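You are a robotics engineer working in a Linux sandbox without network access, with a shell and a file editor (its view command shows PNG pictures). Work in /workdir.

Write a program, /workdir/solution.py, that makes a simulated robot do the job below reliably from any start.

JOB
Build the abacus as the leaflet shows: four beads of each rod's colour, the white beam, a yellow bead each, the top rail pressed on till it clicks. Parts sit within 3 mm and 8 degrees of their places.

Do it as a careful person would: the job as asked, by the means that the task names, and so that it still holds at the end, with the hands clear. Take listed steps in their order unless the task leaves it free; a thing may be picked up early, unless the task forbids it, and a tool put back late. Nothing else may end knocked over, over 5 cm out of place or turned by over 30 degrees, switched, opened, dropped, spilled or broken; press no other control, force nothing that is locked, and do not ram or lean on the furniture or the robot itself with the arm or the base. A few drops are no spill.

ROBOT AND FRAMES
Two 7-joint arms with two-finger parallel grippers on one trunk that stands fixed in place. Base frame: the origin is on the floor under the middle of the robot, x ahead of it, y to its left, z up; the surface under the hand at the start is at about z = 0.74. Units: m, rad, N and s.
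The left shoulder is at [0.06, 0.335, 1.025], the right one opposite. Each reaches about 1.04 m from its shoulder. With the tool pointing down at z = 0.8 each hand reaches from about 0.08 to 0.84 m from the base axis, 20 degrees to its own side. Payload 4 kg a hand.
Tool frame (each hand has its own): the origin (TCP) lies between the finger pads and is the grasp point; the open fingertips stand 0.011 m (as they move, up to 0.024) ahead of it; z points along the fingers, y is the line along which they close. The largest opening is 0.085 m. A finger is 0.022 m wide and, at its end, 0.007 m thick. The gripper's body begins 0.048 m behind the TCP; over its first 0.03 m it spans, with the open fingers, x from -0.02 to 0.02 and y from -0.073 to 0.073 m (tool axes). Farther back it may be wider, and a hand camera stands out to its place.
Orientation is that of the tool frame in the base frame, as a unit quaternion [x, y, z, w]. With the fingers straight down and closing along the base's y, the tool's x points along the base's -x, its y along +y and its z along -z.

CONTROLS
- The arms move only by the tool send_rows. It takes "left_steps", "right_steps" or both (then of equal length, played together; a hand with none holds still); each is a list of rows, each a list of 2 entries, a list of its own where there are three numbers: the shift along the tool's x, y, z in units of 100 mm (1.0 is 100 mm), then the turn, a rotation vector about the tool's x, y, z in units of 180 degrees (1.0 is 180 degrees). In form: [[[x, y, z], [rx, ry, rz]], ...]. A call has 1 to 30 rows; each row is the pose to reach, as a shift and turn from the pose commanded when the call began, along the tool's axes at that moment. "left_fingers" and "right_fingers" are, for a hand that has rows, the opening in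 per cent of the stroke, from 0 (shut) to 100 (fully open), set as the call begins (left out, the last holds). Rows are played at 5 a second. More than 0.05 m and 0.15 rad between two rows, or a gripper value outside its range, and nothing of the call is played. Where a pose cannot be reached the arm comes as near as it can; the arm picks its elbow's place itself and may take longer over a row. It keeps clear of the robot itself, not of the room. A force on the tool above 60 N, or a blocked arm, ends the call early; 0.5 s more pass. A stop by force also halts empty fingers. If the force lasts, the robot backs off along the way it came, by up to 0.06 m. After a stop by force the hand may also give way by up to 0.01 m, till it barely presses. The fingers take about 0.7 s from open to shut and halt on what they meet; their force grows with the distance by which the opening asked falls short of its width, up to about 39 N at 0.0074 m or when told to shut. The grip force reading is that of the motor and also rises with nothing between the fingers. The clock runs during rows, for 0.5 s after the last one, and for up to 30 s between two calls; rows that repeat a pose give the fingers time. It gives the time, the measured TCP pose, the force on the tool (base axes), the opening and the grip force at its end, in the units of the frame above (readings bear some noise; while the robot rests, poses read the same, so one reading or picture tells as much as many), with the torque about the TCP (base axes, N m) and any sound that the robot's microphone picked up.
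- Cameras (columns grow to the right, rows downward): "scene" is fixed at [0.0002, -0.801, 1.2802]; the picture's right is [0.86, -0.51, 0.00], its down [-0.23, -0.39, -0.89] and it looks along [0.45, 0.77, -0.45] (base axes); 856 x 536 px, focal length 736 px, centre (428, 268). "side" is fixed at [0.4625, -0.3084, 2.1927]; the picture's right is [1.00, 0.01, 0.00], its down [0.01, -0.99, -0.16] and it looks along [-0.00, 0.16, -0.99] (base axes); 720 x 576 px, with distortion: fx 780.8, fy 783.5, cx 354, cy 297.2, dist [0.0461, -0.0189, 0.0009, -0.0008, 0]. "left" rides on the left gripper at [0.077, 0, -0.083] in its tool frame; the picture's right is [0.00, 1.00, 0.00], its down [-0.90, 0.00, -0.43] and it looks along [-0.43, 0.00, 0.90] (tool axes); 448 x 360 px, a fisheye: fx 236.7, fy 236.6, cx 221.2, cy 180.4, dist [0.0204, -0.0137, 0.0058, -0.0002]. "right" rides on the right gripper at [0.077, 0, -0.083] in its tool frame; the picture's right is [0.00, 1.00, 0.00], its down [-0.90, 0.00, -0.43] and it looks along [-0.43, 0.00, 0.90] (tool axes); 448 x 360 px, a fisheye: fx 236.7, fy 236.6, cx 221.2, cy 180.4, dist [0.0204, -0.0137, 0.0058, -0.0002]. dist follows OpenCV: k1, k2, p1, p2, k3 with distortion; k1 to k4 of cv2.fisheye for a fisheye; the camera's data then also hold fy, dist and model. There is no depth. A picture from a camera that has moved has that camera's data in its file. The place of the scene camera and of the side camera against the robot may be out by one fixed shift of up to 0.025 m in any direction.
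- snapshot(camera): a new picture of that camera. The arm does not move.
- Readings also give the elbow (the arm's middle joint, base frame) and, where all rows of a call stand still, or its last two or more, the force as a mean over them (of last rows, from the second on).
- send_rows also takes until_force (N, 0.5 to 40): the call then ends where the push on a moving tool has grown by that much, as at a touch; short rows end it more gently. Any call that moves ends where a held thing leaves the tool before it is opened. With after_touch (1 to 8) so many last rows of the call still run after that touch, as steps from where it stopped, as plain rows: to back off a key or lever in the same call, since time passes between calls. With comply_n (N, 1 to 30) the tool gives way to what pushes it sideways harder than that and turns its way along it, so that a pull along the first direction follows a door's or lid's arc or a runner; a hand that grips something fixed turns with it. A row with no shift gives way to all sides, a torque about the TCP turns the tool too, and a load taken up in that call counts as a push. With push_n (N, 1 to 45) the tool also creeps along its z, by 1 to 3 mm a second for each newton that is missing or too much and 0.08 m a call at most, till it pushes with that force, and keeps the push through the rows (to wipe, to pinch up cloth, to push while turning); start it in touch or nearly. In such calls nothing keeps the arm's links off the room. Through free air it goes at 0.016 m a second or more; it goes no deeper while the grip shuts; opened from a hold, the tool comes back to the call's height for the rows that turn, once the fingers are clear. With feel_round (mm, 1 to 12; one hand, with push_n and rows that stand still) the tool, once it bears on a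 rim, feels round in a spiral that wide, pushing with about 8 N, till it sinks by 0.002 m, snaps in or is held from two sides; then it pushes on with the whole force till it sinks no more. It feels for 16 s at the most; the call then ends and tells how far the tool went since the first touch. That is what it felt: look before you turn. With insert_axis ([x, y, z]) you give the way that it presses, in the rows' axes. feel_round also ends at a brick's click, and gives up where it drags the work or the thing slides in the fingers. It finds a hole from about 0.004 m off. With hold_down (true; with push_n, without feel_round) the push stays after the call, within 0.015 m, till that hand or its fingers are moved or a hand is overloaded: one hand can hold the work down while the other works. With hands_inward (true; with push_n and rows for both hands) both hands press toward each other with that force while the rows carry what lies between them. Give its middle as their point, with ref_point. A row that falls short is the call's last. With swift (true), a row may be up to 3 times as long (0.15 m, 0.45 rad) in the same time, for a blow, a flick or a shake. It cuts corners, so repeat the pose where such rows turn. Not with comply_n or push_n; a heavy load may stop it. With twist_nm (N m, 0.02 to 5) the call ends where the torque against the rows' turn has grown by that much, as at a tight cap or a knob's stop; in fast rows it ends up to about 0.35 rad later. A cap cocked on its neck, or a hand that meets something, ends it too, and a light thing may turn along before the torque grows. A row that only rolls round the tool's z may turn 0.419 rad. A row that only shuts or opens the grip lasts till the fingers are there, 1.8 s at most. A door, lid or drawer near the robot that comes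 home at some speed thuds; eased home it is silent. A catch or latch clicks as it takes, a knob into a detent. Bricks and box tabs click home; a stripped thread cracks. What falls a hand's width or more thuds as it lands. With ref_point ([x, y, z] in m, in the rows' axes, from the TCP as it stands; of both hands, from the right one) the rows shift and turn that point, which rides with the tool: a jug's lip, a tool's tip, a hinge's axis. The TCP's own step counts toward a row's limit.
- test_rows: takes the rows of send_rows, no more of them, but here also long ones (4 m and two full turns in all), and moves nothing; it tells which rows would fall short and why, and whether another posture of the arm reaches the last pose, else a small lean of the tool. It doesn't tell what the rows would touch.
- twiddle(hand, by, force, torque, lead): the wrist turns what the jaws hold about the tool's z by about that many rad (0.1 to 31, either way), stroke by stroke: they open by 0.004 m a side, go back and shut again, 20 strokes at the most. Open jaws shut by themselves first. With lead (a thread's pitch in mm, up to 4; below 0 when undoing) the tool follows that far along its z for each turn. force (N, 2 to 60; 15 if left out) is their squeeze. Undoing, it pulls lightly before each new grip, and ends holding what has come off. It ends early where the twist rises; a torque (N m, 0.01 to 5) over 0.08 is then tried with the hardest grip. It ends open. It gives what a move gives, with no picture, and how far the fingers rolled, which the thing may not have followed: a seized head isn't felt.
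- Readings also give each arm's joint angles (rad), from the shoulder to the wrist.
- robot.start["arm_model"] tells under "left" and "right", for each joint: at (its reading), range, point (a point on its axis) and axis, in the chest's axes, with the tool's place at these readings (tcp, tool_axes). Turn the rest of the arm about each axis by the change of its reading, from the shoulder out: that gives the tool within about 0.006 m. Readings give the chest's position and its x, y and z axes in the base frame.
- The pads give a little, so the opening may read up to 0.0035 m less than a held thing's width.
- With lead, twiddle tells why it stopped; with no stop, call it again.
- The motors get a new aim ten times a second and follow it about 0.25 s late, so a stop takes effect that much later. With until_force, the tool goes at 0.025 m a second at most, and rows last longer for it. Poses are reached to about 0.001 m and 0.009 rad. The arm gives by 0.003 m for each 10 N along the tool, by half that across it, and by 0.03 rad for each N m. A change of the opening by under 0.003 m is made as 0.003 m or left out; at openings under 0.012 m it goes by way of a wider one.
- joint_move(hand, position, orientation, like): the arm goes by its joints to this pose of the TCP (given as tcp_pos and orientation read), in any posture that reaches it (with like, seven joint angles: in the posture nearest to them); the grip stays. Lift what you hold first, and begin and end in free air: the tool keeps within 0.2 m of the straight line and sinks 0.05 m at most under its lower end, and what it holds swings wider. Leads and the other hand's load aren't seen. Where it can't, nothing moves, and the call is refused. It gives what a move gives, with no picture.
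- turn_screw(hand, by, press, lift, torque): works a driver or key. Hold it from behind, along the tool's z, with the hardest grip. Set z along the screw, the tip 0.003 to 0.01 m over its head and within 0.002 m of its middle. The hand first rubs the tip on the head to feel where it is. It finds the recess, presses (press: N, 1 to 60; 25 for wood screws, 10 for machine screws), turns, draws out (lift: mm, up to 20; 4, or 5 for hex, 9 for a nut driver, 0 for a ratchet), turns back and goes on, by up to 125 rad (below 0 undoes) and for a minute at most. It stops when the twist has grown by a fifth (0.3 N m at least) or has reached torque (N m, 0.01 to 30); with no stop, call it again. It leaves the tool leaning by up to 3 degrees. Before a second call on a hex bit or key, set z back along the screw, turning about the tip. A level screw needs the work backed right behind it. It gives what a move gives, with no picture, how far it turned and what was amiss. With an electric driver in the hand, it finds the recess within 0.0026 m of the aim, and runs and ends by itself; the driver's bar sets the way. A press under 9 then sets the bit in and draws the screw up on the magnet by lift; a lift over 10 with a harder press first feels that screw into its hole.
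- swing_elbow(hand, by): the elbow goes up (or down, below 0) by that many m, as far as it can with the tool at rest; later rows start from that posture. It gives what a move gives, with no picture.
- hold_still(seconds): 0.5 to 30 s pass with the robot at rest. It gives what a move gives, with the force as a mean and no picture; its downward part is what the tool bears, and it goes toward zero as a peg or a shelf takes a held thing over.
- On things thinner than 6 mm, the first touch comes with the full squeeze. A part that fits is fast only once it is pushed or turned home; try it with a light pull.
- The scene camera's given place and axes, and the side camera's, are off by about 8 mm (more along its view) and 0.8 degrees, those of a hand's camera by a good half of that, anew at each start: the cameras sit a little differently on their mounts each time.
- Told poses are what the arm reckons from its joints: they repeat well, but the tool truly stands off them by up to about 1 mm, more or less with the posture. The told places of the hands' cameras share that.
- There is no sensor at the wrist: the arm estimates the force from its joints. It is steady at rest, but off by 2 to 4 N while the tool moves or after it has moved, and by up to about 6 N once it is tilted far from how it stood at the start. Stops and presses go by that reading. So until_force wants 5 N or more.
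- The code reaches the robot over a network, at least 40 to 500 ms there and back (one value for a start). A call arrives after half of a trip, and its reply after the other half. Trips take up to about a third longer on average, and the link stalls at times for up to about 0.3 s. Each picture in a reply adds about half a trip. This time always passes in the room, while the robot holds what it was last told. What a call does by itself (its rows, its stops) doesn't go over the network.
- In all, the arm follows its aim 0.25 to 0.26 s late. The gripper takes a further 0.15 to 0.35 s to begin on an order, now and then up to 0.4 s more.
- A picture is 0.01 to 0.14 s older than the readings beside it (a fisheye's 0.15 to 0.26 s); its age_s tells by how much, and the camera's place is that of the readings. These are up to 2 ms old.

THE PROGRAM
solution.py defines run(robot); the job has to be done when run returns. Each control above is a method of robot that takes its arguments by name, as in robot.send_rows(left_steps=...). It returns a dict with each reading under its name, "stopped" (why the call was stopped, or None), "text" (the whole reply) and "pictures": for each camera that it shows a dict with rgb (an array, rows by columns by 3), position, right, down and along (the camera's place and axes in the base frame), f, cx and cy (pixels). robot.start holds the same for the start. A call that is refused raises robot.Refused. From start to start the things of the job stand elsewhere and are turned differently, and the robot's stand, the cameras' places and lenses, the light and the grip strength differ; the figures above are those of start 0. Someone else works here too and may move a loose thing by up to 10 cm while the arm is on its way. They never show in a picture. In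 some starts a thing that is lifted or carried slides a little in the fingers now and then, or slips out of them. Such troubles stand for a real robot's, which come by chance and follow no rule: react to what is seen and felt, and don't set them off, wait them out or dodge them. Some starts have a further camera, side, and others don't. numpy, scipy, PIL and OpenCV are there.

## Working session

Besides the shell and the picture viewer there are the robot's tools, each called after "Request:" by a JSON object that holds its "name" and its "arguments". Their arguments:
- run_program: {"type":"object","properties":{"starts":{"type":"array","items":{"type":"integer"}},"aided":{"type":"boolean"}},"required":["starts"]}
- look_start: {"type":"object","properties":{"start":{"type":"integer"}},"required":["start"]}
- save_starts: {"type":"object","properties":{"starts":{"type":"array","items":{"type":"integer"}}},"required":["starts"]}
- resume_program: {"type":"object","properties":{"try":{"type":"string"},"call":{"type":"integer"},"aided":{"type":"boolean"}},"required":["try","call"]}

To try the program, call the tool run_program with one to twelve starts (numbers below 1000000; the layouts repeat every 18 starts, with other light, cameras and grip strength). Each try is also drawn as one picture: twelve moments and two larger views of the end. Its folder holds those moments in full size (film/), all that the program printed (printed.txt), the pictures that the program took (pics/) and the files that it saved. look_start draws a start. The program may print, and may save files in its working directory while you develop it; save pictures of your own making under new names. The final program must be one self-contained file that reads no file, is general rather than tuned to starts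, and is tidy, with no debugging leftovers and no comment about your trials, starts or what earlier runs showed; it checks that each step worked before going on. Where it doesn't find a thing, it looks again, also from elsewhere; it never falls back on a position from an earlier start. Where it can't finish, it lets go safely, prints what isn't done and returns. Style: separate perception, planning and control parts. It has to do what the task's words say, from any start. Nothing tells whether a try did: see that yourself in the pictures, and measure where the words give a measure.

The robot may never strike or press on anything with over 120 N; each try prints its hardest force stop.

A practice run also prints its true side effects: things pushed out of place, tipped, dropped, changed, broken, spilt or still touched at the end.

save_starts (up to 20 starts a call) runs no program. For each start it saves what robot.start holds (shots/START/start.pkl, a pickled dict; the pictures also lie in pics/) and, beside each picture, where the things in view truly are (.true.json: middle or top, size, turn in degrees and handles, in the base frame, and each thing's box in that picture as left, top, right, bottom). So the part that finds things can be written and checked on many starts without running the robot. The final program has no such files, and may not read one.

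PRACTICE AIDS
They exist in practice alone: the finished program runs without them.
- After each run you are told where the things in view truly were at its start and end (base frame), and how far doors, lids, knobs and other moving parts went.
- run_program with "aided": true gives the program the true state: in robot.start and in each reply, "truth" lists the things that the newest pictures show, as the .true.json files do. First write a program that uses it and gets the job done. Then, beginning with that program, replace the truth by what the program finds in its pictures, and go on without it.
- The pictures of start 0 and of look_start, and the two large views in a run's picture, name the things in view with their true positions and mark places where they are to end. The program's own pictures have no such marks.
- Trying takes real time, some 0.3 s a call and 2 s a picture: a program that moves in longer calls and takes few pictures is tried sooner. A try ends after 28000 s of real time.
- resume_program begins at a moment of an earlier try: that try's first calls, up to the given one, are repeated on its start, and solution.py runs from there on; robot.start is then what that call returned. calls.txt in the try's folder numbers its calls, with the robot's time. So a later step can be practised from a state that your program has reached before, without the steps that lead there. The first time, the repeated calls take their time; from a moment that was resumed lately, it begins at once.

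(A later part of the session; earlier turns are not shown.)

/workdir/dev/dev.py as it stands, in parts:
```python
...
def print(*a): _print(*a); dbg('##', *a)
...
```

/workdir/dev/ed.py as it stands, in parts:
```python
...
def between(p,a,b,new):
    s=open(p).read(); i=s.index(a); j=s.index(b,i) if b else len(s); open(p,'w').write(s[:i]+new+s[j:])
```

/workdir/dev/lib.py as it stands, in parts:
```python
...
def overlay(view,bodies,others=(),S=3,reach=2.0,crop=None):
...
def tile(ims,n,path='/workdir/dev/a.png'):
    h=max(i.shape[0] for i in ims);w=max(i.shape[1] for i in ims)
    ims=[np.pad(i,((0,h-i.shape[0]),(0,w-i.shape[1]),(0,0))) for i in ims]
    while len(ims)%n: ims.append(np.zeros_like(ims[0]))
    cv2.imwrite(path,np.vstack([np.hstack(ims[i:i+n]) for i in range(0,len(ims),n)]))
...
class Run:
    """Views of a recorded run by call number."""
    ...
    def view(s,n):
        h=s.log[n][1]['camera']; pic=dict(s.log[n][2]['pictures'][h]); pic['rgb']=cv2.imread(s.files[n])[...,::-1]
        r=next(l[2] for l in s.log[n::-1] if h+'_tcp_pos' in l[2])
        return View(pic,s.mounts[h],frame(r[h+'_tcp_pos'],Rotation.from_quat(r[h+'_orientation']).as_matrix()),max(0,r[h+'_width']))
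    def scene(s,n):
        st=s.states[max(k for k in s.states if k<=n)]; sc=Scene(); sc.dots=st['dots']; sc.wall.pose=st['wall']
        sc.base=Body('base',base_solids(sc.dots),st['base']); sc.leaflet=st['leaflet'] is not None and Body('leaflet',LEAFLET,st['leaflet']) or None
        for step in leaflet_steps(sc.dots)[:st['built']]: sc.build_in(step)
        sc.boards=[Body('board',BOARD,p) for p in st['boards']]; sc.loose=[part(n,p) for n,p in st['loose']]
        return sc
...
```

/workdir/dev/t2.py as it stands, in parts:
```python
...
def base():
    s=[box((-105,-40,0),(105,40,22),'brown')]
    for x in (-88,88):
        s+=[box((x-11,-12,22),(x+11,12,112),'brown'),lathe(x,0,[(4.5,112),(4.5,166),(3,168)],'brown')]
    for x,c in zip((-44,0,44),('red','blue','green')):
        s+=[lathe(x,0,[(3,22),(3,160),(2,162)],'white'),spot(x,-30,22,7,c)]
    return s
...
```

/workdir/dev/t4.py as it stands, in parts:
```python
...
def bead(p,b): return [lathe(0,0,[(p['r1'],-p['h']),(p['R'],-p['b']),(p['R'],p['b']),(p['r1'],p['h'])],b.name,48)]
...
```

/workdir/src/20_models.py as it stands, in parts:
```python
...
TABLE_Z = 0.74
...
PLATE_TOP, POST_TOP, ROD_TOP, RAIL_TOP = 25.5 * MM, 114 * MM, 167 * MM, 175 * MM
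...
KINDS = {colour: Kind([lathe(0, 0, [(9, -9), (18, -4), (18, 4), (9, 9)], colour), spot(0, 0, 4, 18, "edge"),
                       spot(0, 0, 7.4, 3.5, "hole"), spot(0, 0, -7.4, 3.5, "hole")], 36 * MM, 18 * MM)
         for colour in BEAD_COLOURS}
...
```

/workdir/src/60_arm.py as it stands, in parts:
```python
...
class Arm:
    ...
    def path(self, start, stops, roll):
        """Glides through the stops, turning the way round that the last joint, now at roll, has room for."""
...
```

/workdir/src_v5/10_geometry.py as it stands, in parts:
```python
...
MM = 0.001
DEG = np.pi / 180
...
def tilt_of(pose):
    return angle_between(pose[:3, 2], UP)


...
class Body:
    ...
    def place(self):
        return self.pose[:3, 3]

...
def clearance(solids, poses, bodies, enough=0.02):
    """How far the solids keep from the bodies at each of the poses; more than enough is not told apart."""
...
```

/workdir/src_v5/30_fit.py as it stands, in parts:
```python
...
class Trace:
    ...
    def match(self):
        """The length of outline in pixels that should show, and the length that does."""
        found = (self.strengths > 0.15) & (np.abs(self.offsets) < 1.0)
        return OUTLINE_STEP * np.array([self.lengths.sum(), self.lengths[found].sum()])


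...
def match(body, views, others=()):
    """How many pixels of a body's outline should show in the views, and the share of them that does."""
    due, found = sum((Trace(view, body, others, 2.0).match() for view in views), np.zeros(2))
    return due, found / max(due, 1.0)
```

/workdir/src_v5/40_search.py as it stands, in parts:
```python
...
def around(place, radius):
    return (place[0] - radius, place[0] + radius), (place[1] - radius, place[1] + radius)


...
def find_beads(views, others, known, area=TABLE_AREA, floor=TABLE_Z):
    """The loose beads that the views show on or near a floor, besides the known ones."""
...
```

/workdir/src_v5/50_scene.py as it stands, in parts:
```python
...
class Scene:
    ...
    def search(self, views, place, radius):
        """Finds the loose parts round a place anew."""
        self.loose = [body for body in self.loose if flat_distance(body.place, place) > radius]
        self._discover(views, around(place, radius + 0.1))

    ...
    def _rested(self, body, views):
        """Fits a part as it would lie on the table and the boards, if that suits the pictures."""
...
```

```bash
cd /workdir && head -40 runs/030_start71/debug.txt | cut -c1-230; sed -i 's/^    log=pickle.load(open(d,.rb.)); st=log\[0\]\[2\]/    log=pickle.load(open(d,"rb")); st=log[0][2]/' dev/t90.py; python dev/t90.py 030 | sed -n '8,14p'; cat dev/o1.txt | cut -c1-250
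```

```text
[1] hold_still right 0 {} t 687.9 [0.4209, -0.36, 1.0598] q [0.06, 0.13, 0.17, 1.68, -0.02, 1.33, 0.12] ey -0.332 w 0.0359 F [-0.4, -0.4, -0.3] []
[2] hold_still right 0 {} t 689.1 [0.4209, -0.36, 1.0598] q [0.06, 0.13, 0.17, 1.68, -0.02, 1.33, 0.12] ey -0.332 w 0.0359 F [-0.3, -0.4, -0.2] []
[3] send_rows left 11 {} t 692.0 [0.2954, -0.0561, 0.9519] q [0.89, 0.43, -0.19, 1.63, 0.09, 1.08, -0.08] ey 0.1969 w 0.0491 F [0.0, -0.1, 0.8] []
[4] send_rows left 2 {'left_fingers': 99.99999999999999} t 693.8 [0.2954, -0.0562, 0.9517] q [0.89, 0.43, -0.19, 1.63, 0.09, 1.08, -0.08] ey 0.1969 w 0.0853 F [-0.1, -0.1, 0.6] []
[5] snap left
[6] send_rows left 15 {} t 698.0 [0.4343, -0.1483, 0.94] q [0.99, 0.8, 0.2, 1.0, -0.14, 1.36, -1.37] ey 0.079 w 0.0853 F [-0.7, 0.9, -0.8] []
[7] snap left
[8] send_rows left 14 {} t 701.9 [0.4135, -0.1163, 0.9416] q [0.83, 0.71, -0.14, 1.18, 0.1, 1.27, 0.06] ey 0.1331 w 0.0853 F [0.0, -1.1, -0.6] []
[9] snap left
[10] send_rows left 25 {} t 708.2 [0.3382, -0.1306, 0.9413] q [0.76, 0.68, -0.48, 1.31, 0.31, 1.23, 1.34] ey 0.1529 w 0.0853 F [-1.3, -0.8, -1.3] []
[11] snap left
    search 8.8s n=4 yellow [ 297.2 -165.3  749. ] yaw 0.0 tilt 0.0; blue [544.9 -30.5 879.9] yaw 0.3 tilt 17.0
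    choose_grip 1.4s left cost 1.37 open 0.049 yellow [ 297.2 -165.3  749. ] yaw 0.0 tilt 0.0 yaw/lean [-135.   -0.   -0.    0.] hold [-0.  -0.  15.9] [0. 0.]
[12] send_rows left 23 {'left_fingers': 57.64705882352941} t 724.7 [0.4047, 0.1229, 1.0383] q [0.63, 0.23, 0.12, 1.61, -0.03, 1.29, -0.67] ey 0.2772 w 0.0491 F [-1.4, -0.6, 0.0] []
[13] send_rows left 18 {'left_fingers': 57.64705882352941} t 729.2 [0.2962, -0.165, 0.9413] q [1.18, 0.65, 0.11, 1.28, -0.07, 1.22, -1.85] ey 0.097 w 0.0491 F [-0.4, 1.0, -1.4] []
[14] snap left
    check_base 0.0s True [584.1  26.  739.9] yaw -4.8 tilt 0.0 [0. 0.]
    review 0.2s n=4 yellow [ 297.2 -165.1  749. ] yaw -0.0 tilt 0.0
    choose_grip 0.2s left cost 1.07 open 0.049 yellow [ 297.2 -165.1  749. ] yaw -0.0 tilt 0.0 yaw/lean [-135.    0.   -0.    0.] hold [ 0.   0.  15.9] [ 0. -0.]
[15] send_rows left 5 {'left_fingers': 57.64705882352941} t 731.8 [0.2968, -0.1648, 0.8246] q [1.18, 0.78, 0.1, 1.43, -0.09, 0.93, -1.84] ey 0.057 w 0.0491 F [-1.8, 0.9, 0.1] []
[16] snap left
    check_base 0.0s True [584.1  26.  739.9] yaw -4.8 tilt 0.0 [0. 0.]
    review 0.4s n=4 yellow [ 296.9 -165.2  749. ] yaw -0.0 tilt 0.0
    choose_grip 0.2s left cost 1.07 open 0.049 yellow [ 296.9 -165.2  749. ] yaw -0.0 tilt 0.0 yaw/lean [-135.    0.    0.    0.] hold [ 0.   0.  15.9] [-0. -0.]
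[17] send_rows left 9 {'until_force': 9, 'left_fingers': 57.64705882352941} t 736.3 [0.297, -0.165, 0.7647] q [1.18, 0.88, 0.09, 1.47, -0.1, 0.8, -1.83] ey 0.0332 w 0.0491 F [-0.6, -0.6, 0.0] []
[18] snap left
    still_there 0.1s True [ 296.7 -165.6  749. ] yaw 0.0 tilt 0.0 [415.66   0.9 ]
[19] send_rows left 2 {'left_fingers': 0.0} t 738.2 [0.2972, -0.1652, 0.7652] q [1.18, 0.88, 0.09, 1.47, -0.1, 0.8, -1.83] ey 0.0332 w 0.0357 F [-0.5, -0.7, 0.2] []
[20] send_rows left 6 {} t 740.2 [0.2969, -0.1648, 0.825] q [1.18, 0.78, 0.11, 1.43, -0.09, 0.93, -1.83] ey 0.0572 w 0.0357 F [0.1, -1.6, -1.1] []
[21] send_rows left 16 {} t 744.4 [0.6295, 0.0226, 0.9558] q [0.48, 0.92, -0.04, 0.71, 0.04, 1.52, -0.43] ey 0.18 w 0.0357 F [-0.4, -0.8, -0.3] []
[22] snap left
    find_in_hand 1.0s 0.89 [-0.2  1.  16.4] axis [ 0.  -0.4] [629.3  21.7 939.4] yaw 175.4 tilt 0.2
    check_base 0.1s True [584.  26. 740.] yaw -4.7 tilt 0.0 [431.85   0.97]
    line_up 1.2s cost 0.20 lift 0 yaw/lean [175.   0.   0.   0.]
[23] send_rows left 18 {'until_force': 7} t 750.7 [0.6286, 0.0226, 0.891] q [0.48, 0.94, -0.04, 0.86, 0.04, 1.34, -0.43] ey 0.177 w 0.0357 F [-1.5, -0.2, 0.1] []
[24] send_rows left 2 {'left_fingers': 53.76470588235294} t 752.6 [0.6287, 0.0225, 0.8912] q [0.48, 0.94, -0.04, 0.86, 0.04, 1.34, -0.43] ey 0.177 w 0.0464 F [-1.6, -0.9, -0.4] []
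[25] send_rows left 3 {} t 754.0 [0.6286, 0.023, 0.9528] q [0.48, 0.91, -0.04, 0.73, 0.04, 1.5, -0.42] ey 0.1809 w 0.0464 F [-0.9, -2.1, -1.7] []
[26] send_rows left 4 {} t 755.6 [0.6368, 0.1222, 0.9525] q [0.33, 0.81, -0.04, 0.93, 0.04, 1.4, -0.28] ey 0.237 w 0.0464 F [0.4, -0.8, -0.1] []
[27] snap left
    check_base 0.1s True [584.4  26.2 740. ] yaw -4.8 tilt 0.1 [285.12   0.96]
36
0.059 0.192 030_start71 2 right [0.4209, -0.36, 1.0598]
0.059 0.192 030_start71 1 right [0.4209, -0.36, 1.0598]
0.069 0.242 030_start71 8 left [0.4135, -0.1163, 0.9416]
0.092 0.210 030_start71 6 left [0.4343, -0.1483, 0.94]
0.099 0.230 030_start71 13 left [0.2962, -0.165, 0.9413]
0.116 0.262 030_start71 19 left [0.2972, -0.1652, 0.7652]
300 OK base 0.60 0.05 -8 47s {'unwind': 2, 'row': 1321}  {'hands': 80, 'wall': 50, 'leaflet': 34}
301 OK base 0.62 -0.01 -145 42s {'unwind': 3, 'row': 1331}  {'hands': 80, 'wall': 28, 'leaflet': 12}
302 OK base 0.60 -0.01 74 52s {'unwind': 3, 'row': 1456, 'rail:7': 1, 'regrip rail 33': 1}  {'hands': 80, 'wall': 50, 'leaflet': 37}
303 OK base 0.64 -0.07 -23 45s {'unwind': 3, 'row': 1321}  {'hands': 80, 'wall': 50, 'leaflet': 39}
304 OK base 0.57 0.05 -124 42s {'unwind': 2, 'row': 1307}  {'hands': 80, 'wall': 50, 'leaflet': 20}
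305 OK base 0.52 0.03 156 44s {'unwind': 3, 'row': 1257}  {'hands': 80, 'wall': 50, 'leaflet': 42}
306 OK base 0.70 -0.05 173 44s {'unwind': 4, 'row': 1365, 'rail:7': 1, 'regrip rail 37': 1}  {'hands': 63, 'wall': 50, 'leaflet': 30}
307 OK base 0.61 -0.02 32 47s {'unwind': 2, 'row': 1276, 'rail:6': 1, 'regrip rail 27': 1}  {'hands': 80, 'wall': 50, 'leaflet': 16}
308 OK base 0.58 -0.02 139 44s {'unwind': 2, 'row': 1293}  {'hands': 80, 'wall': 50, 'leaflet': 26}
309 OK base 0.57 -0.02 10 45s {'unwind': 3, 'row': 1310, 'rail:6': 1, 'regrip rail 31': 1}  {'hands': 80, 'wall': 50, 'leaflet': 22}
310 OK base 0.54 -0.01 -22 40s {'unwind': 2, 'row': 1261}  {'hands': 80, 'wall': 50, 'leaflet': 22}
311 OK base 0.53 -0.05 176 39s {'unwind': 2, 'row': 1341}  {'hands': 80, 'wall': 50, 'leaflet': 37}
312 OK base 0.58 -0.00 -176 40s {'unwind': 2, 'row': 1242}  {'hands': 80, 'wall': 50, 'leaflet': 32}
313 OK base 0.58 0.00 -142 50s {'unwind': 2, 'row': 1291}  {'hands': 80, 'wall': 44, 'leaflet': 41}
314 OK base 0.56 0.05 -87 45s {'unwind': 2, 'row': 1353}  {'hands': 80, 'wall': 37, 'leaflet': 42}
315 OK base 0.66 0.04 -149 44s {'unwind': 3, 'row': 1347}  {'hands': 80, 'wall': 43, 'leaflet': 40}
```

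```bash
cd /workdir && cat src/40_search.py | sed -n 1,162p; python - <<'E'
exec(open('/workdir/dev/lib.py').read())
r=Run('030_start71'); sc=r.scene(14); print([(b.name,b.place.round(3),round(tilt_of(b.pose)/DEG)) for b in sc.loose]); print(r.snaps, list(r.files.values())[:5])
E
```

```text
class Floorplan:
    """The views laid onto one level of the room, cell by cell."""

    def __init__(self, views, z, area, cell, hiders=()):
        (x0, x1), (y0, y1) = area
        self.z, self.cell = z, cell
        self.xs, self.ys = np.arange(x0, x1, cell), np.arange(y0, y1, cell)
        self.shape = len(self.xs), len(self.ys)
        points = np.stack([*np.meshgrid(self.xs, self.ys, indexing="ij"), np.full(self.shape, z)], -1).reshape(-1, 3)
        self.layers, self.weight = [], np.zeros(self.shape)
        for view in views:
            steep = -unit(points - view.eye)[:, 2]
            cells = np.flatnonzero(steep > 0.4)
            cells = cells[view.sees(points[cells])]
            for body in hiders:
                cells = cells[~body.hides(view.eye, points[cells], 2 * MM)]
            self.layers.append((view, cells, np.float32(view.project(points[cells])), np.float32(steep[cells] ** 4)))
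            self.weight.flat[cells] += steep[cells] ** 4
        self.seen = (self.weight > 0).astype(np.float32)

    def paint(self, name):
        total = np.zeros(self.shape)
        for view, cells, pixels, weights in self.layers:
            total.flat[cells] += view.paints[name].at(pixels) * weights
        return (total / np.maximum(self.weight, 1e-9)).astype(np.float32)

    def peaks(self, name, pattern, size, yaws, count, apart):
        """The best (contrast, place, yaw) of a pattern that gives the masks of a thing and of its surroundings."""
        paint = self.paint(name)
        steps = np.arange(-int(size / self.cell), int(size / self.cell) + 1) * self.cell
        dx, dy = np.meshgrid(steps, steps, indexing="ij")
        best, best_yaw = np.zeros((2, *self.shape))
        for yaw in yaws:
            means, shown = [], True
            for mask in pattern(dx * np.cos(yaw) + dy * np.sin(yaw), dy * np.cos(yaw) - dx * np.sin(yaw)):
                kernel = (mask / mask.sum()).astype(np.float32)
                total, share = (cv2.filter2D(image, -1, kernel, borderType=cv2.BORDER_CONSTANT)
                                for image in (paint, self.seen))
                means.append(total / np.maximum(share, 0.01))
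                shown = shown & (share > 0.5)
            contrast = np.where(shown, means[0] - means[1], 0)
            best_yaw[contrast > best] = yaw
            best = np.maximum(best, contrast)
        found = []
        while len(found) < count and best.max() > 0.2:
            i, j = np.unravel_index(best.argmax(), self.shape)
            found.append((best[i, j], np.array([self.xs[i], self.ys[j], self.z]), best_yaw[i, j]))
            best[np.hypot(*np.meshgrid(self.xs - self.xs[i], self.ys - self.ys[j], indexing="ij")) < apart] = 0
        return found


HALF_TURN = np.arange(-90, 90, 4) * DEG


def rectangle(length, width, rim):
    def pattern(x, y):
        out = np.maximum(np.abs(x) - length / 2, np.abs(y) - width / 2)
        return out < -2 * MM, (out > 4 * MM) & (out < 4 * MM + rim)
    return pattern


def disc(x, y):
    r = np.hypot(x, y)
    return (r > 6 * MM) & (r < 16 * MM), (r > 25 * MM) & (r < 33 * MM)


def leaflet_foot(x, y):
    return ((x > 0) & (x < 0.014) & (np.abs(y) < 0.21),
            (x > -0.02) & (x < 0.014) & (np.abs(y) < 0.24) & ((x < -0.004) | (np.abs(y) > 0.215)))


def around(place, radius):
    return (place[0] - radius, place[0] + radius), (place[1] - radius, place[1] + radius)


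def showing(body, views, others=(), count=5):
    """The views that show most of a body."""
    probes = apply(body.pose, np.concatenate([solid.corners[::max(1, len(solid.corners) // 12)]
                                              for solid in body.bulk]))
    rated = []
    for view in views:
        seen = view.sees(probes)
        for other in others:
            if other is not body and seen.any():
                seen[seen] = ~other.hides(view.eye, probes[seen])
        if seen.mean() > 0.25:
            rated.append((seen.mean() / np.linalg.norm(view.eye - body.place), view))
    return [view for _, view in sorted(rated, key=lambda pair: -pair[0])[:count]]


def fit_and_rate(body, views, others, reaches):
    """Fits a body and gives the share of its outline that the views bear out."""
    fit([body], views, others, reaches)
    due, share = match(body, views, others)
    return share if due > 30 else 0.0


def best_fitted(guesses, views, others, least, reaches=(10, 7, 4, 2.5, 1.5), possible=bool):
    """The guess that the pictures bear out best once it is fitted, if any is possible and does well enough."""
    rated = [(fit_and_rate(body, showing(body, views, others), others, reaches), body) for body in guesses]
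    rated = [(share, body) for share, body in rated if share >= least and possible(body)]
    return max(rated, key=lambda pair: pair[0], default=(0, None))[1]


def has_room(body, others):
    """Whether a fitted part is, within the fit's errors, above the table and outside the other things."""
    return lowest(body.bulk, body.pose) > TABLE_Z - 8 * MM and clearance(body.bulk, [body.pose], others)[0] > -4 * MM


def read_dots(base, views, others):
    """The colours of the three dots by the rods, and how clearly the faintest of them shows."""
    colours, clearness = [], []
    for x in RODS:
        point = apply(base.pose, np.array([[x * MM, DOT_SIDE * MM, PLATE_TOP + MM]]))
        shares = [[view.paints[colour].at(view.project(point))[0] for colour in ROD_COLOURS] for view in views
                  if view.sees(point)[0] and not any(body.hides(view.eye, point)[0] for body in [base, *others])]
        shares = np.mean(shares, axis=0) if shares else np.zeros(3)
        colours.append(ROD_COLOURS[shares.argmax()])
        clearness.append(shares.max())
    return tuple(colours), min(clearness) if len(set(colours)) == 3 else 0.0


def find_base(views, cargo, others, calibrate):
    """The base and the colours of its rods; None if it does not show. With calibrate, the mounts are fitted too."""
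    def forget_calibration():
        for view in views if calibrate else ():
            view.mount.pose = view.error = np.eye(4)

    plan = Floorplan(views, TABLE_Z + PLATE_TOP, TABLE_AREA, 4 * MM, others)
    for _, place, yaw in plan.peaks("brown", rectangle(0.21, 0.08, 0.02), 0.14, HALF_TURN, 8, 0.04):
        for half_turn in (0, np.pi):
            base = Body("base", base_solids(), upright(place - UP * PLATE_TOP, yaw + half_turn), cargo)
            nearest = showing(base, views, others, 8)
            fit([base.expect(0.02, MM, 0.2 * DEG, 0.2)], nearest, others, (14, 12, 9, 6, 4, 2.5, 2), calibrate)
            dots, clearness = read_dots(base, views, others)
            if match(base, nearest, others)[1] > 0.55 and clearness > 0.3:
                return base, dots
            forget_calibration()
    return None


def find_leaflet(views):
    plan = Floorplan(views, TABLE_Z + 5 * MM, ((0.6, 1.1), TABLE_AREA[1]), 4 * MM)
    lean = frame(axes=turn(Y * LEAFLET_LEAN))
    guesses = [Body("leaflet", LEAFLET, upright(place, yaw) @ lean).expect(0.02, 2 * MM, 0.5 * DEG, 0.1)
               for _, place, yaw in plan.peaks("paper", leaflet_foot, 0.25, np.arange(-30, 31, 2) * DEG, 8, 0.04)]
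    return best_fitted(guesses, views, (), 0.4)


def find_boards(views, others):
    plan = Floorplan(views, TABLE_Z + BOARD_THICKNESS, TABLE_AREA, 6 * MM, others)
    boards = []
    for contrast, place, yaw in plan.peaks("board", rectangle(0.3, 0.25, 0.02), 0.23, HALF_TURN, 2, 0.25):
        if contrast > 0.35:
            board = Body("board", BOARD, upright(place - UP * BOARD_THICKNESS, yaw))
            fit([board.expect(0.01, 0.1 * MM, 0.01 * DEG, 0.1)], showing(board, views), others, (10, 7, 4, 2.5, 1.5))
            boards.append(board)
    return boards


[('rail', array([ 0.71, -0.2 ,  0.76]), 0), ('yellow', array([ 0.3 , -0.17,  0.75]), 0), ('blue', array([ 0.55, -0.03,  0.88]), 17), ('green', array([ 0.58, -0.04,  0.88]), 11)]
[5, 7, 9, 11, 14, 16, 18, 22, 27, 30, 32, 34, 38, 49] ['/workdir/runs/030_start71/pics/335_left.png', '/workdir/runs/030_start71/pics/337_left.png', '/workdir/runs/030_start71/pics/339_left.png', '/workdir/runs/030_start71/pics/341_left.png', '/workdir/runs/030_start71/pics/345_left.png']
```

```bash
cd /workdir && sed -n 189,313p src/40_search.py; python - <<'E'
exec(open('/workdir/dev/lib.py').read())
r=Run('030_start71'); sc=r.scene(14)
ims=[overlay(r.view(n),sc.loose[2:],[],S=2) for n in (5,7,9,11)]; tile(ims,2)
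for n in (5,7,9,11): v=r.view(n); print(n,[np.round(match(b,[v],sc.standing),2) for b in sc.loose[2:]])
E
```

```text
def bar_lines(points, count=2):
    """Poses with their x along the bar-long lines that have most of the points on them."""
    poses = []
    points = points[::len(points) // 3000 + 1]
    while len(poses) < 2 * count and len(points) > 20:
        def on_line(middle, way):
            along = (points - middle) @ way
            return (np.abs(along) < BAR_LENGTH / 2) & (np.sum((points - middle) ** 2, 1) - along ** 2 < 0.014 ** 2)

        pairs = np.random.default_rng(0).choice(points, (1500, 2))
        mine = max((on_line((a + b) / 2, unit(b - a)) for a, b in pairs), key=np.sum)
        for _ in range(3):
            middle = points[mine].mean(0)
            way = np.linalg.svd(points[mine] - middle, full_matrices=False)[2][0]
            mine = on_line(middle, way)
        axes = turn(UP * np.arctan2(way[1], way[0])) @ turn(Y * np.arctan2(-way[2], np.hypot(*way[:2])))
        along = (points[mine] - middle) @ way
        poses += [frame(middle + way * shift, axes)
                  for shift in (along.min() + BAR_LENGTH / 2, along.max() - BAR_LENGTH / 2)]
        points = points[~mine]
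    return poses


def find_bar(name, views, others, area):
    """The beam or the rail, or None. Several views find it also where it leans on something or lies on its side."""
    kind, paint = KINDS[name], "paper" if name == "beam" else "brown"
    plan = Floorplan(views, TABLE_Z + 4 * MM + kind.height, area, 3 * MM, others)
    peaks = plan.peaks(paint, rectangle(BAR_LENGTH, kind.width, 0.012), 0.125, HALF_TURN, 4, 0.06)
    guesses = [part(name, upright(place - UP * kind.height / 2, yaw)).expect(0.015, 5 * MM, 1.5 * DEG, 0.1)
               for _, place, yaw in peaks]
    if len(views) > 1:
        guesses += [part(name, pose @ frame(axes=turn(X * roll * DEG))).expect(0.015, 0.015, 15 * DEG, 0.1)
                    for pose in bar_lines(painted_points(paint, views, others, area)) for roll in (0, 45, -45, 90)]
    return best_fitted(guesses, views, others, 0.55, possible=lambda bar: has_room(bar, others))


def holes_show(rail, face, views, others):
    """How clearly holes show in a rail's top (1) or underside (-1); middling where that face is out of sight."""
    spots = [apply(rail.pose, np.array([(x + beside, 0, face * 9) for x in RODS + DOWELS]) * MM)
             for beside in (0, -9, 9)]
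    contrasts = [0.2, 0.2]
    for view in views:
        seen = view.sees(spots[0]) & (face * unit(view.eye - spots[0]) @ rail.pose[:3, 2] > 0.3)
        for other in others:
            seen &= ~other.hides(view.eye, spots[0], 2 * MM)
        hole, before, after = (view.paints["hole"].at(view.project(points)) for points in spots)
        contrasts += list((hole - np.maximum(before, after)).clip(0, 0.8)[seen])
    return np.mean(contrasts)


def holes_down(body, views, others):
    """Turns the rail's pose over if the views show its holes in what was taken for its top."""
    if body.name == "rail" and holes_show(body, 1, views, others) > holes_show(body, -1, views, others) + 0.05:
        body.pose = body.pose @ SIDES[2]
    return body


def settle_bead(bead, views, others):
    """Fits a bead as lying flat, and as leaning each way where that does not suit the pictures."""
    share = fit_and_rate(bead.expect(8 * MM, 5 * MM, 15 * DEG, 0.01), views, others, (7, 4, 2.5, 1.5))
    trials, place = [(share, bead.pose)], bead.place
    if share < 0.75 or tilt_of(bead.pose) > 6 * DEG:
        leans = [(30, way) for way in range(0, 360, 60)] + [(85, way) for way in range(0, 180, 45)]
        for lean, way in leans:
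            if lean < 45 or max(share for share, _ in trials) < 0.6:
                axes = turn(turn(UP * way * DEG) @ X * lean * DEG)
                bead.expect(8 * MM, 5 * MM, 15 * DEG, 15 * DEG, frame(place, axes))
                trials.append((fit_and_rate(bead, views, others, (5, 3, 2, 1.5)), bead.pose))
    share, bead.pose = max(trials, key=lambda pair: pair[0])
    return share


def find_beads(views, others, known, area=TABLE_AREA, floor=TABLE_Z):
    """The loose beads that the views show on or near a floor, besides the known ones."""
    plan = Floorplan(views, floor + 0.014, area, 3 * MM, others)
    found = []

    def is_new(place, apart):
        return all(bead.name != colour or np.linalg.norm(bead.place - place) > apart for bead in known + found)

    for colour in BEAD_COLOURS:
        for contrast, place, _ in plan.peaks(colour, disc, 0.035, [0.0], 7, 0.028):
            if contrast > 0.3 and is_new(place, 0.018):
                bead = part(colour, frame(place))
                if (settle_bead(bead, showing(bead, views, others, 4), others) > 0.45 and has_room(bead, others)
                        and floor + 4 * MM < bead.place[2] < floor + 0.06 and is_new(bead.place, 0.026)):
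                    found.append(bead)
    return found


def find_in_hand(held, views, others):
    """Fits a part to views, the first from the hand that holds it; gives the share of its outline that shows.

    The pads leave it free to slide along their faces and to pivot between them.
    """
    start, axes = held.pose, views[0].hand.pose[:3, :3]
    pivot, roll = (20 * DEG, 3 * DEG) if is_bead(held.name) else (5 * DEG, 0.1 * DEG)
    trials = []
    for slide, sink, swing in ((0, 0, 0), (1, 0, 0), (-1, 0, 0), (0, 1, 0), (0, 0, 1), (0, 0, -1),
                               (2, 0, 0), (-2, 0, 0), (0, 0, 2), (0, 0, -2)):
        guess = frame(start[:3, 3] + axes @ [slide, 0, sink] * 6 * MM, turn(axes[:, 1] * swing * pivot) @ start[:3, :3])
        held.expect_along(axes, np.array([4, 1, 3]) * MM, (roll, 0.4 * pivot, roll), guess)
        share = fit_and_rate(held, views, others, (8, 5, 3, 2, 1.5, 1.5))
        distance, angle = offset(start, held.pose)
        trials.append((share - 2 * distance - 0.03 * angle / pivot, share, held.pose))
        if share > 0.95:
            break
    _, share, held.pose = max(trials, key=lambda trial: trial[0])
    holes_down(held, views, others)
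    return share


def bead_shows(bead, view, others):
    """The share of a bead's top that has its colour in the view, where nothing else could lend it that colour."""
    rings = [(r * np.cos(a), r * np.sin(a), 4) for r in range(7, 17) for a in np.arange(0, 2 * np.pi, 2 / r)]
    points = apply(bead.pose, np.array(rings) * MM)
    points = points[view.sees(points)]
    for other in others:
        eye, local = apply(inverse(other.pose), view.eye), apply(inverse(other.pose), points)
        clear = np.ones(len(points), bool)
        for solid in other.solids + other.cargo:
            alike = solid.paint == bead.name
            clear &= solid.entry(eye, local, 2.5 * MM if alike else MM) > (1e9 if alike else 1)
        points = points[clear]
    return float(np.mean(view.paints[bead.name].at(view.project(points)) > 0.5)) if len(points) > 25 else 0.0
5 [array([0., 0.]), array([0., 0.])]
7 [array([0., 0.]), array([0., 0.])]
9 [array([97.41,  0.49]), array([70.74,  0.48])]
11 [array([0., 0.]), array([0., 0.])]
```

View /workdir/dev/a.png

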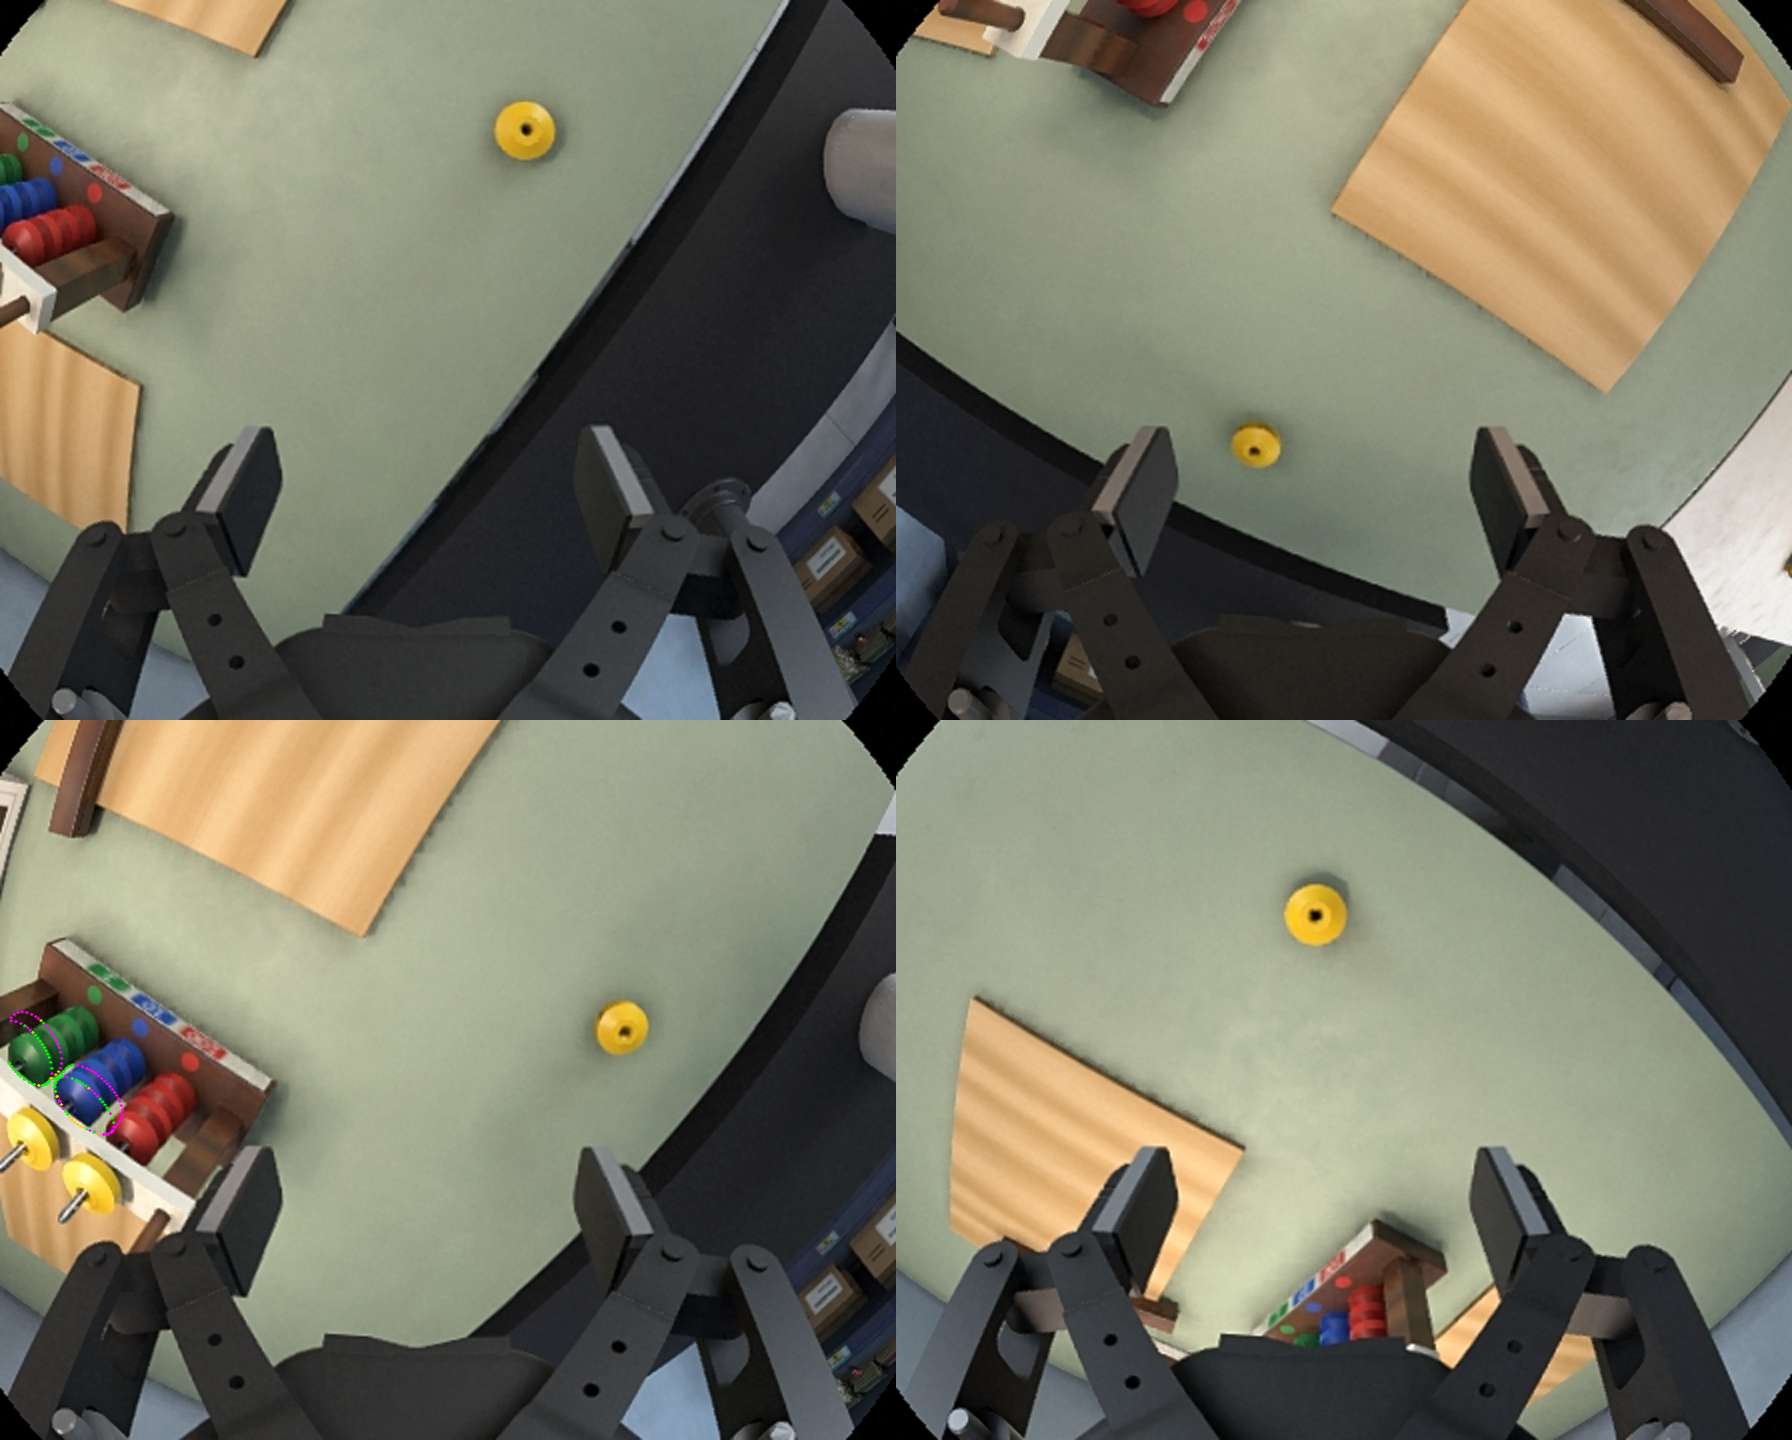

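```bash
cd /workdir && python - <<'E'
import sys; sys.path.insert(0,'dev'); from ed import *
between('src/50_scene.py','''        floors = [(area, TABLE_Z)]''','''    def _rested(self''','''        self.loose += [self._rested(bead, views) for bead in find_beads(views, self.standing, self.loose, area)]
        if len(views) > 1 and self.built:
            for top in [PLATE_TOP] + [POST_TOP + KINDS["beam"].height] * ("beam" in self.built):
                beads = find_beads(views, self.standing, self.loose, around(self.base.place, 0.13), TABLE_Z + top)
                self.loose += [self._rested(bead, views) for bead in beads
                               if clearance(bead.bulk, [bead.pose], [self.base])[0] < 6 * MM]

''')
E
sed -n '/def _discover/,/def _rested/p' src/50_scene.py
cat > dev/t95.py <<'E'
"""Replays every look_round of the recorded runs and lists what it finds off the table."""
exec(open('/workdir/dev/lib.py').read())
for d in sorted(glob.glob('/workdir/runs/*/states.pkl')):
    name=d.split('/')[-2]
    if name[:3] not in sys.argv[1].split(','): continue
    r=Run(name); lines=r.text.split('\n'); snaps=[]
    for l in lines:
        m=re.match(r'\[(\d+)\] snap',l)
        if m: snaps.append(int(m.group(1)))
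        if l.startswith('    search'):
            ns=snaps[-4:]; sc=r.scene(ns[0]); vs=[r.view(n) for n in ns]; place=np.mean([v.hand.place for v in vs[1::2]],0); n0=len(sc.loose)
            sc.search(vs,place,0.15)
            after=[k for k in r.states if k>ns[-1]]
            print(name,ns,n0,'->',len(sc.loose),'was',re.search(r'n=(\d+)',l).group(1),[(b.name,b.place.round(3).tolist()) for b in sc.loose if b.place[2]>0.765],flush=True)
E
python dev/t95.py 021,022,026,029,030
```

```text
    def _discover(self, views, area, held=()):
        """Adds the parts that show in an area; with several views also the beads that lie on the base or the beam."""
        for name in ("beam", "rail"):
            if name not in self.built + [body.name for body in self.loose + list(held)]:
                bar = find_bar(name, views, self.standing, area)
                self.loose += [self._rested(bar, views)] if bar else []
        self.loose += [self._rested(bead, views) for bead in find_beads(views, self.standing, self.loose, area)]
        if len(views) > 1 and self.built:
            for top in [PLATE_TOP] + [POST_TOP + KINDS["beam"].height] * ("beam" in self.built):
                beads = find_beads(views, self.standing, self.loose, around(self.base.place, 0.13), TABLE_Z + top)
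                self.loose += [self._rested(bead, views) for bead in beads
                               if clearance(bead.bulk, [bead.pose], [self.base])[0] < 6 * MM]

    def _rested(self, body, views):
021_start30 [57, 59, 61, 63] 17 -> 17 was 17 []
021_start30 [183, 185, 187, 189] 11 -> 11 was 11 []
022_start34 [305, 307, 309, 311] 2 -> 2 was 2 []
022_start36 [73, 75, 77, 79] 16 -> 16 was 18 []
022_start40 [154, 156, 158, 160] 10 -> 11 was 11 []
022_start42 [237, 239, 241, 243] 5 -> 5 was 5 []
022_start42 [382, 384, 386, 388] 0 -> 1 was 1 []
026_start56 [189, 191, 193, 195] 8 -> 8 was 8 []
026_start58 [105, 107, 109, 111] 13 -> 14 was 14 []
026_start59 [227, 229, 231, 233] 5 -> 7 was 7 [('red', [0.625, -0.014, 0.782])]
026_start65 [169, 171, 173, 175] 10 -> 10 was 10 []
026_start65 [307, 309, 311, 313] 2 -> 2 was 2 []
029_start66 [57, 59, 61, 63] 17 -> 17 was 17 []
029_start67 [292, 294, 296, 298] 1 -> 2 was 2 []
029_start70 [262, 264, 266, 268] 4 -> 5 was 5 []
029_start71 [288, 292, 294, 305] 2 -> 2 was 2 []
029_start73 [57, 59, 61, 63] 17 -> 17 was 17 []
029_start73 [123, 125, 127, 129] 13 -> 14 was 14 []
029_start73 [346, 348, 350, 352] 0 -> 2 was 3 [('yellow', [0.625, -0.043, 0.88])]
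030_start71 [5, 7, 9, 11] 2 -> 2 was 4 []
```

```bash
cd /workdir && ls && wc -l src/*.py && cat dev/build.sh && cat dev/t95.py
```

```text
dev
pics
runs
shots
solution.py
src
src_v1
src_v2
src_v3
src_v4
src_v5
start0
   236 src/10_geometry.py
   109 src/20_models.py
   260 src/30_fit.py
   313 src/40_search.py
   178 src/50_scene.py
   119 src/60_arm.py
   368 src/70_plan.py
   521 src/80_control.py
  2104 total
#!/bin/sh
cd /workdir; cat src/[1-8]*.py > solution.py
for f in "$@"; do cat dev/$f.py >> solution.py; done
python -c "import ast;ast.parse(open('solution.py').read())"; wc -l solution.py
"""Replays every look_round of the recorded runs and lists what it finds off the table."""
exec(open('/workdir/dev/lib.py').read())
for d in sorted(glob.glob('/workdir/runs/*/states.pkl')):
    name=d.split('/')[-2]
    if name[:3] not in sys.argv[1].split(','): continue
    r=Run(name); lines=r.text.split('\n'); snaps=[]
    for l in lines:
        m=re.match(r'\[(\d+)\] snap',l)
        if m: snaps.append(int(m.group(1)))
        if l.startswith('    search'):
            ns=snaps[-4:]; sc=r.scene(ns[0]); vs=[r.view(n) for n in ns]; place=np.mean([v.hand.place for v in vs[1::2]],0); n0=len(sc.loose)
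            sc.search(vs,place,0.15)
            after=[k for k in r.states if k>ns[-1]]
            print(name,ns,n0,'->',len(sc.loose),'was',re.search(r'n=(\d+)',l).group(1),[(b.name,b.place.round(3).tolist()) for b in sc.loose if b.place[2]>0.765],flush=True)
```

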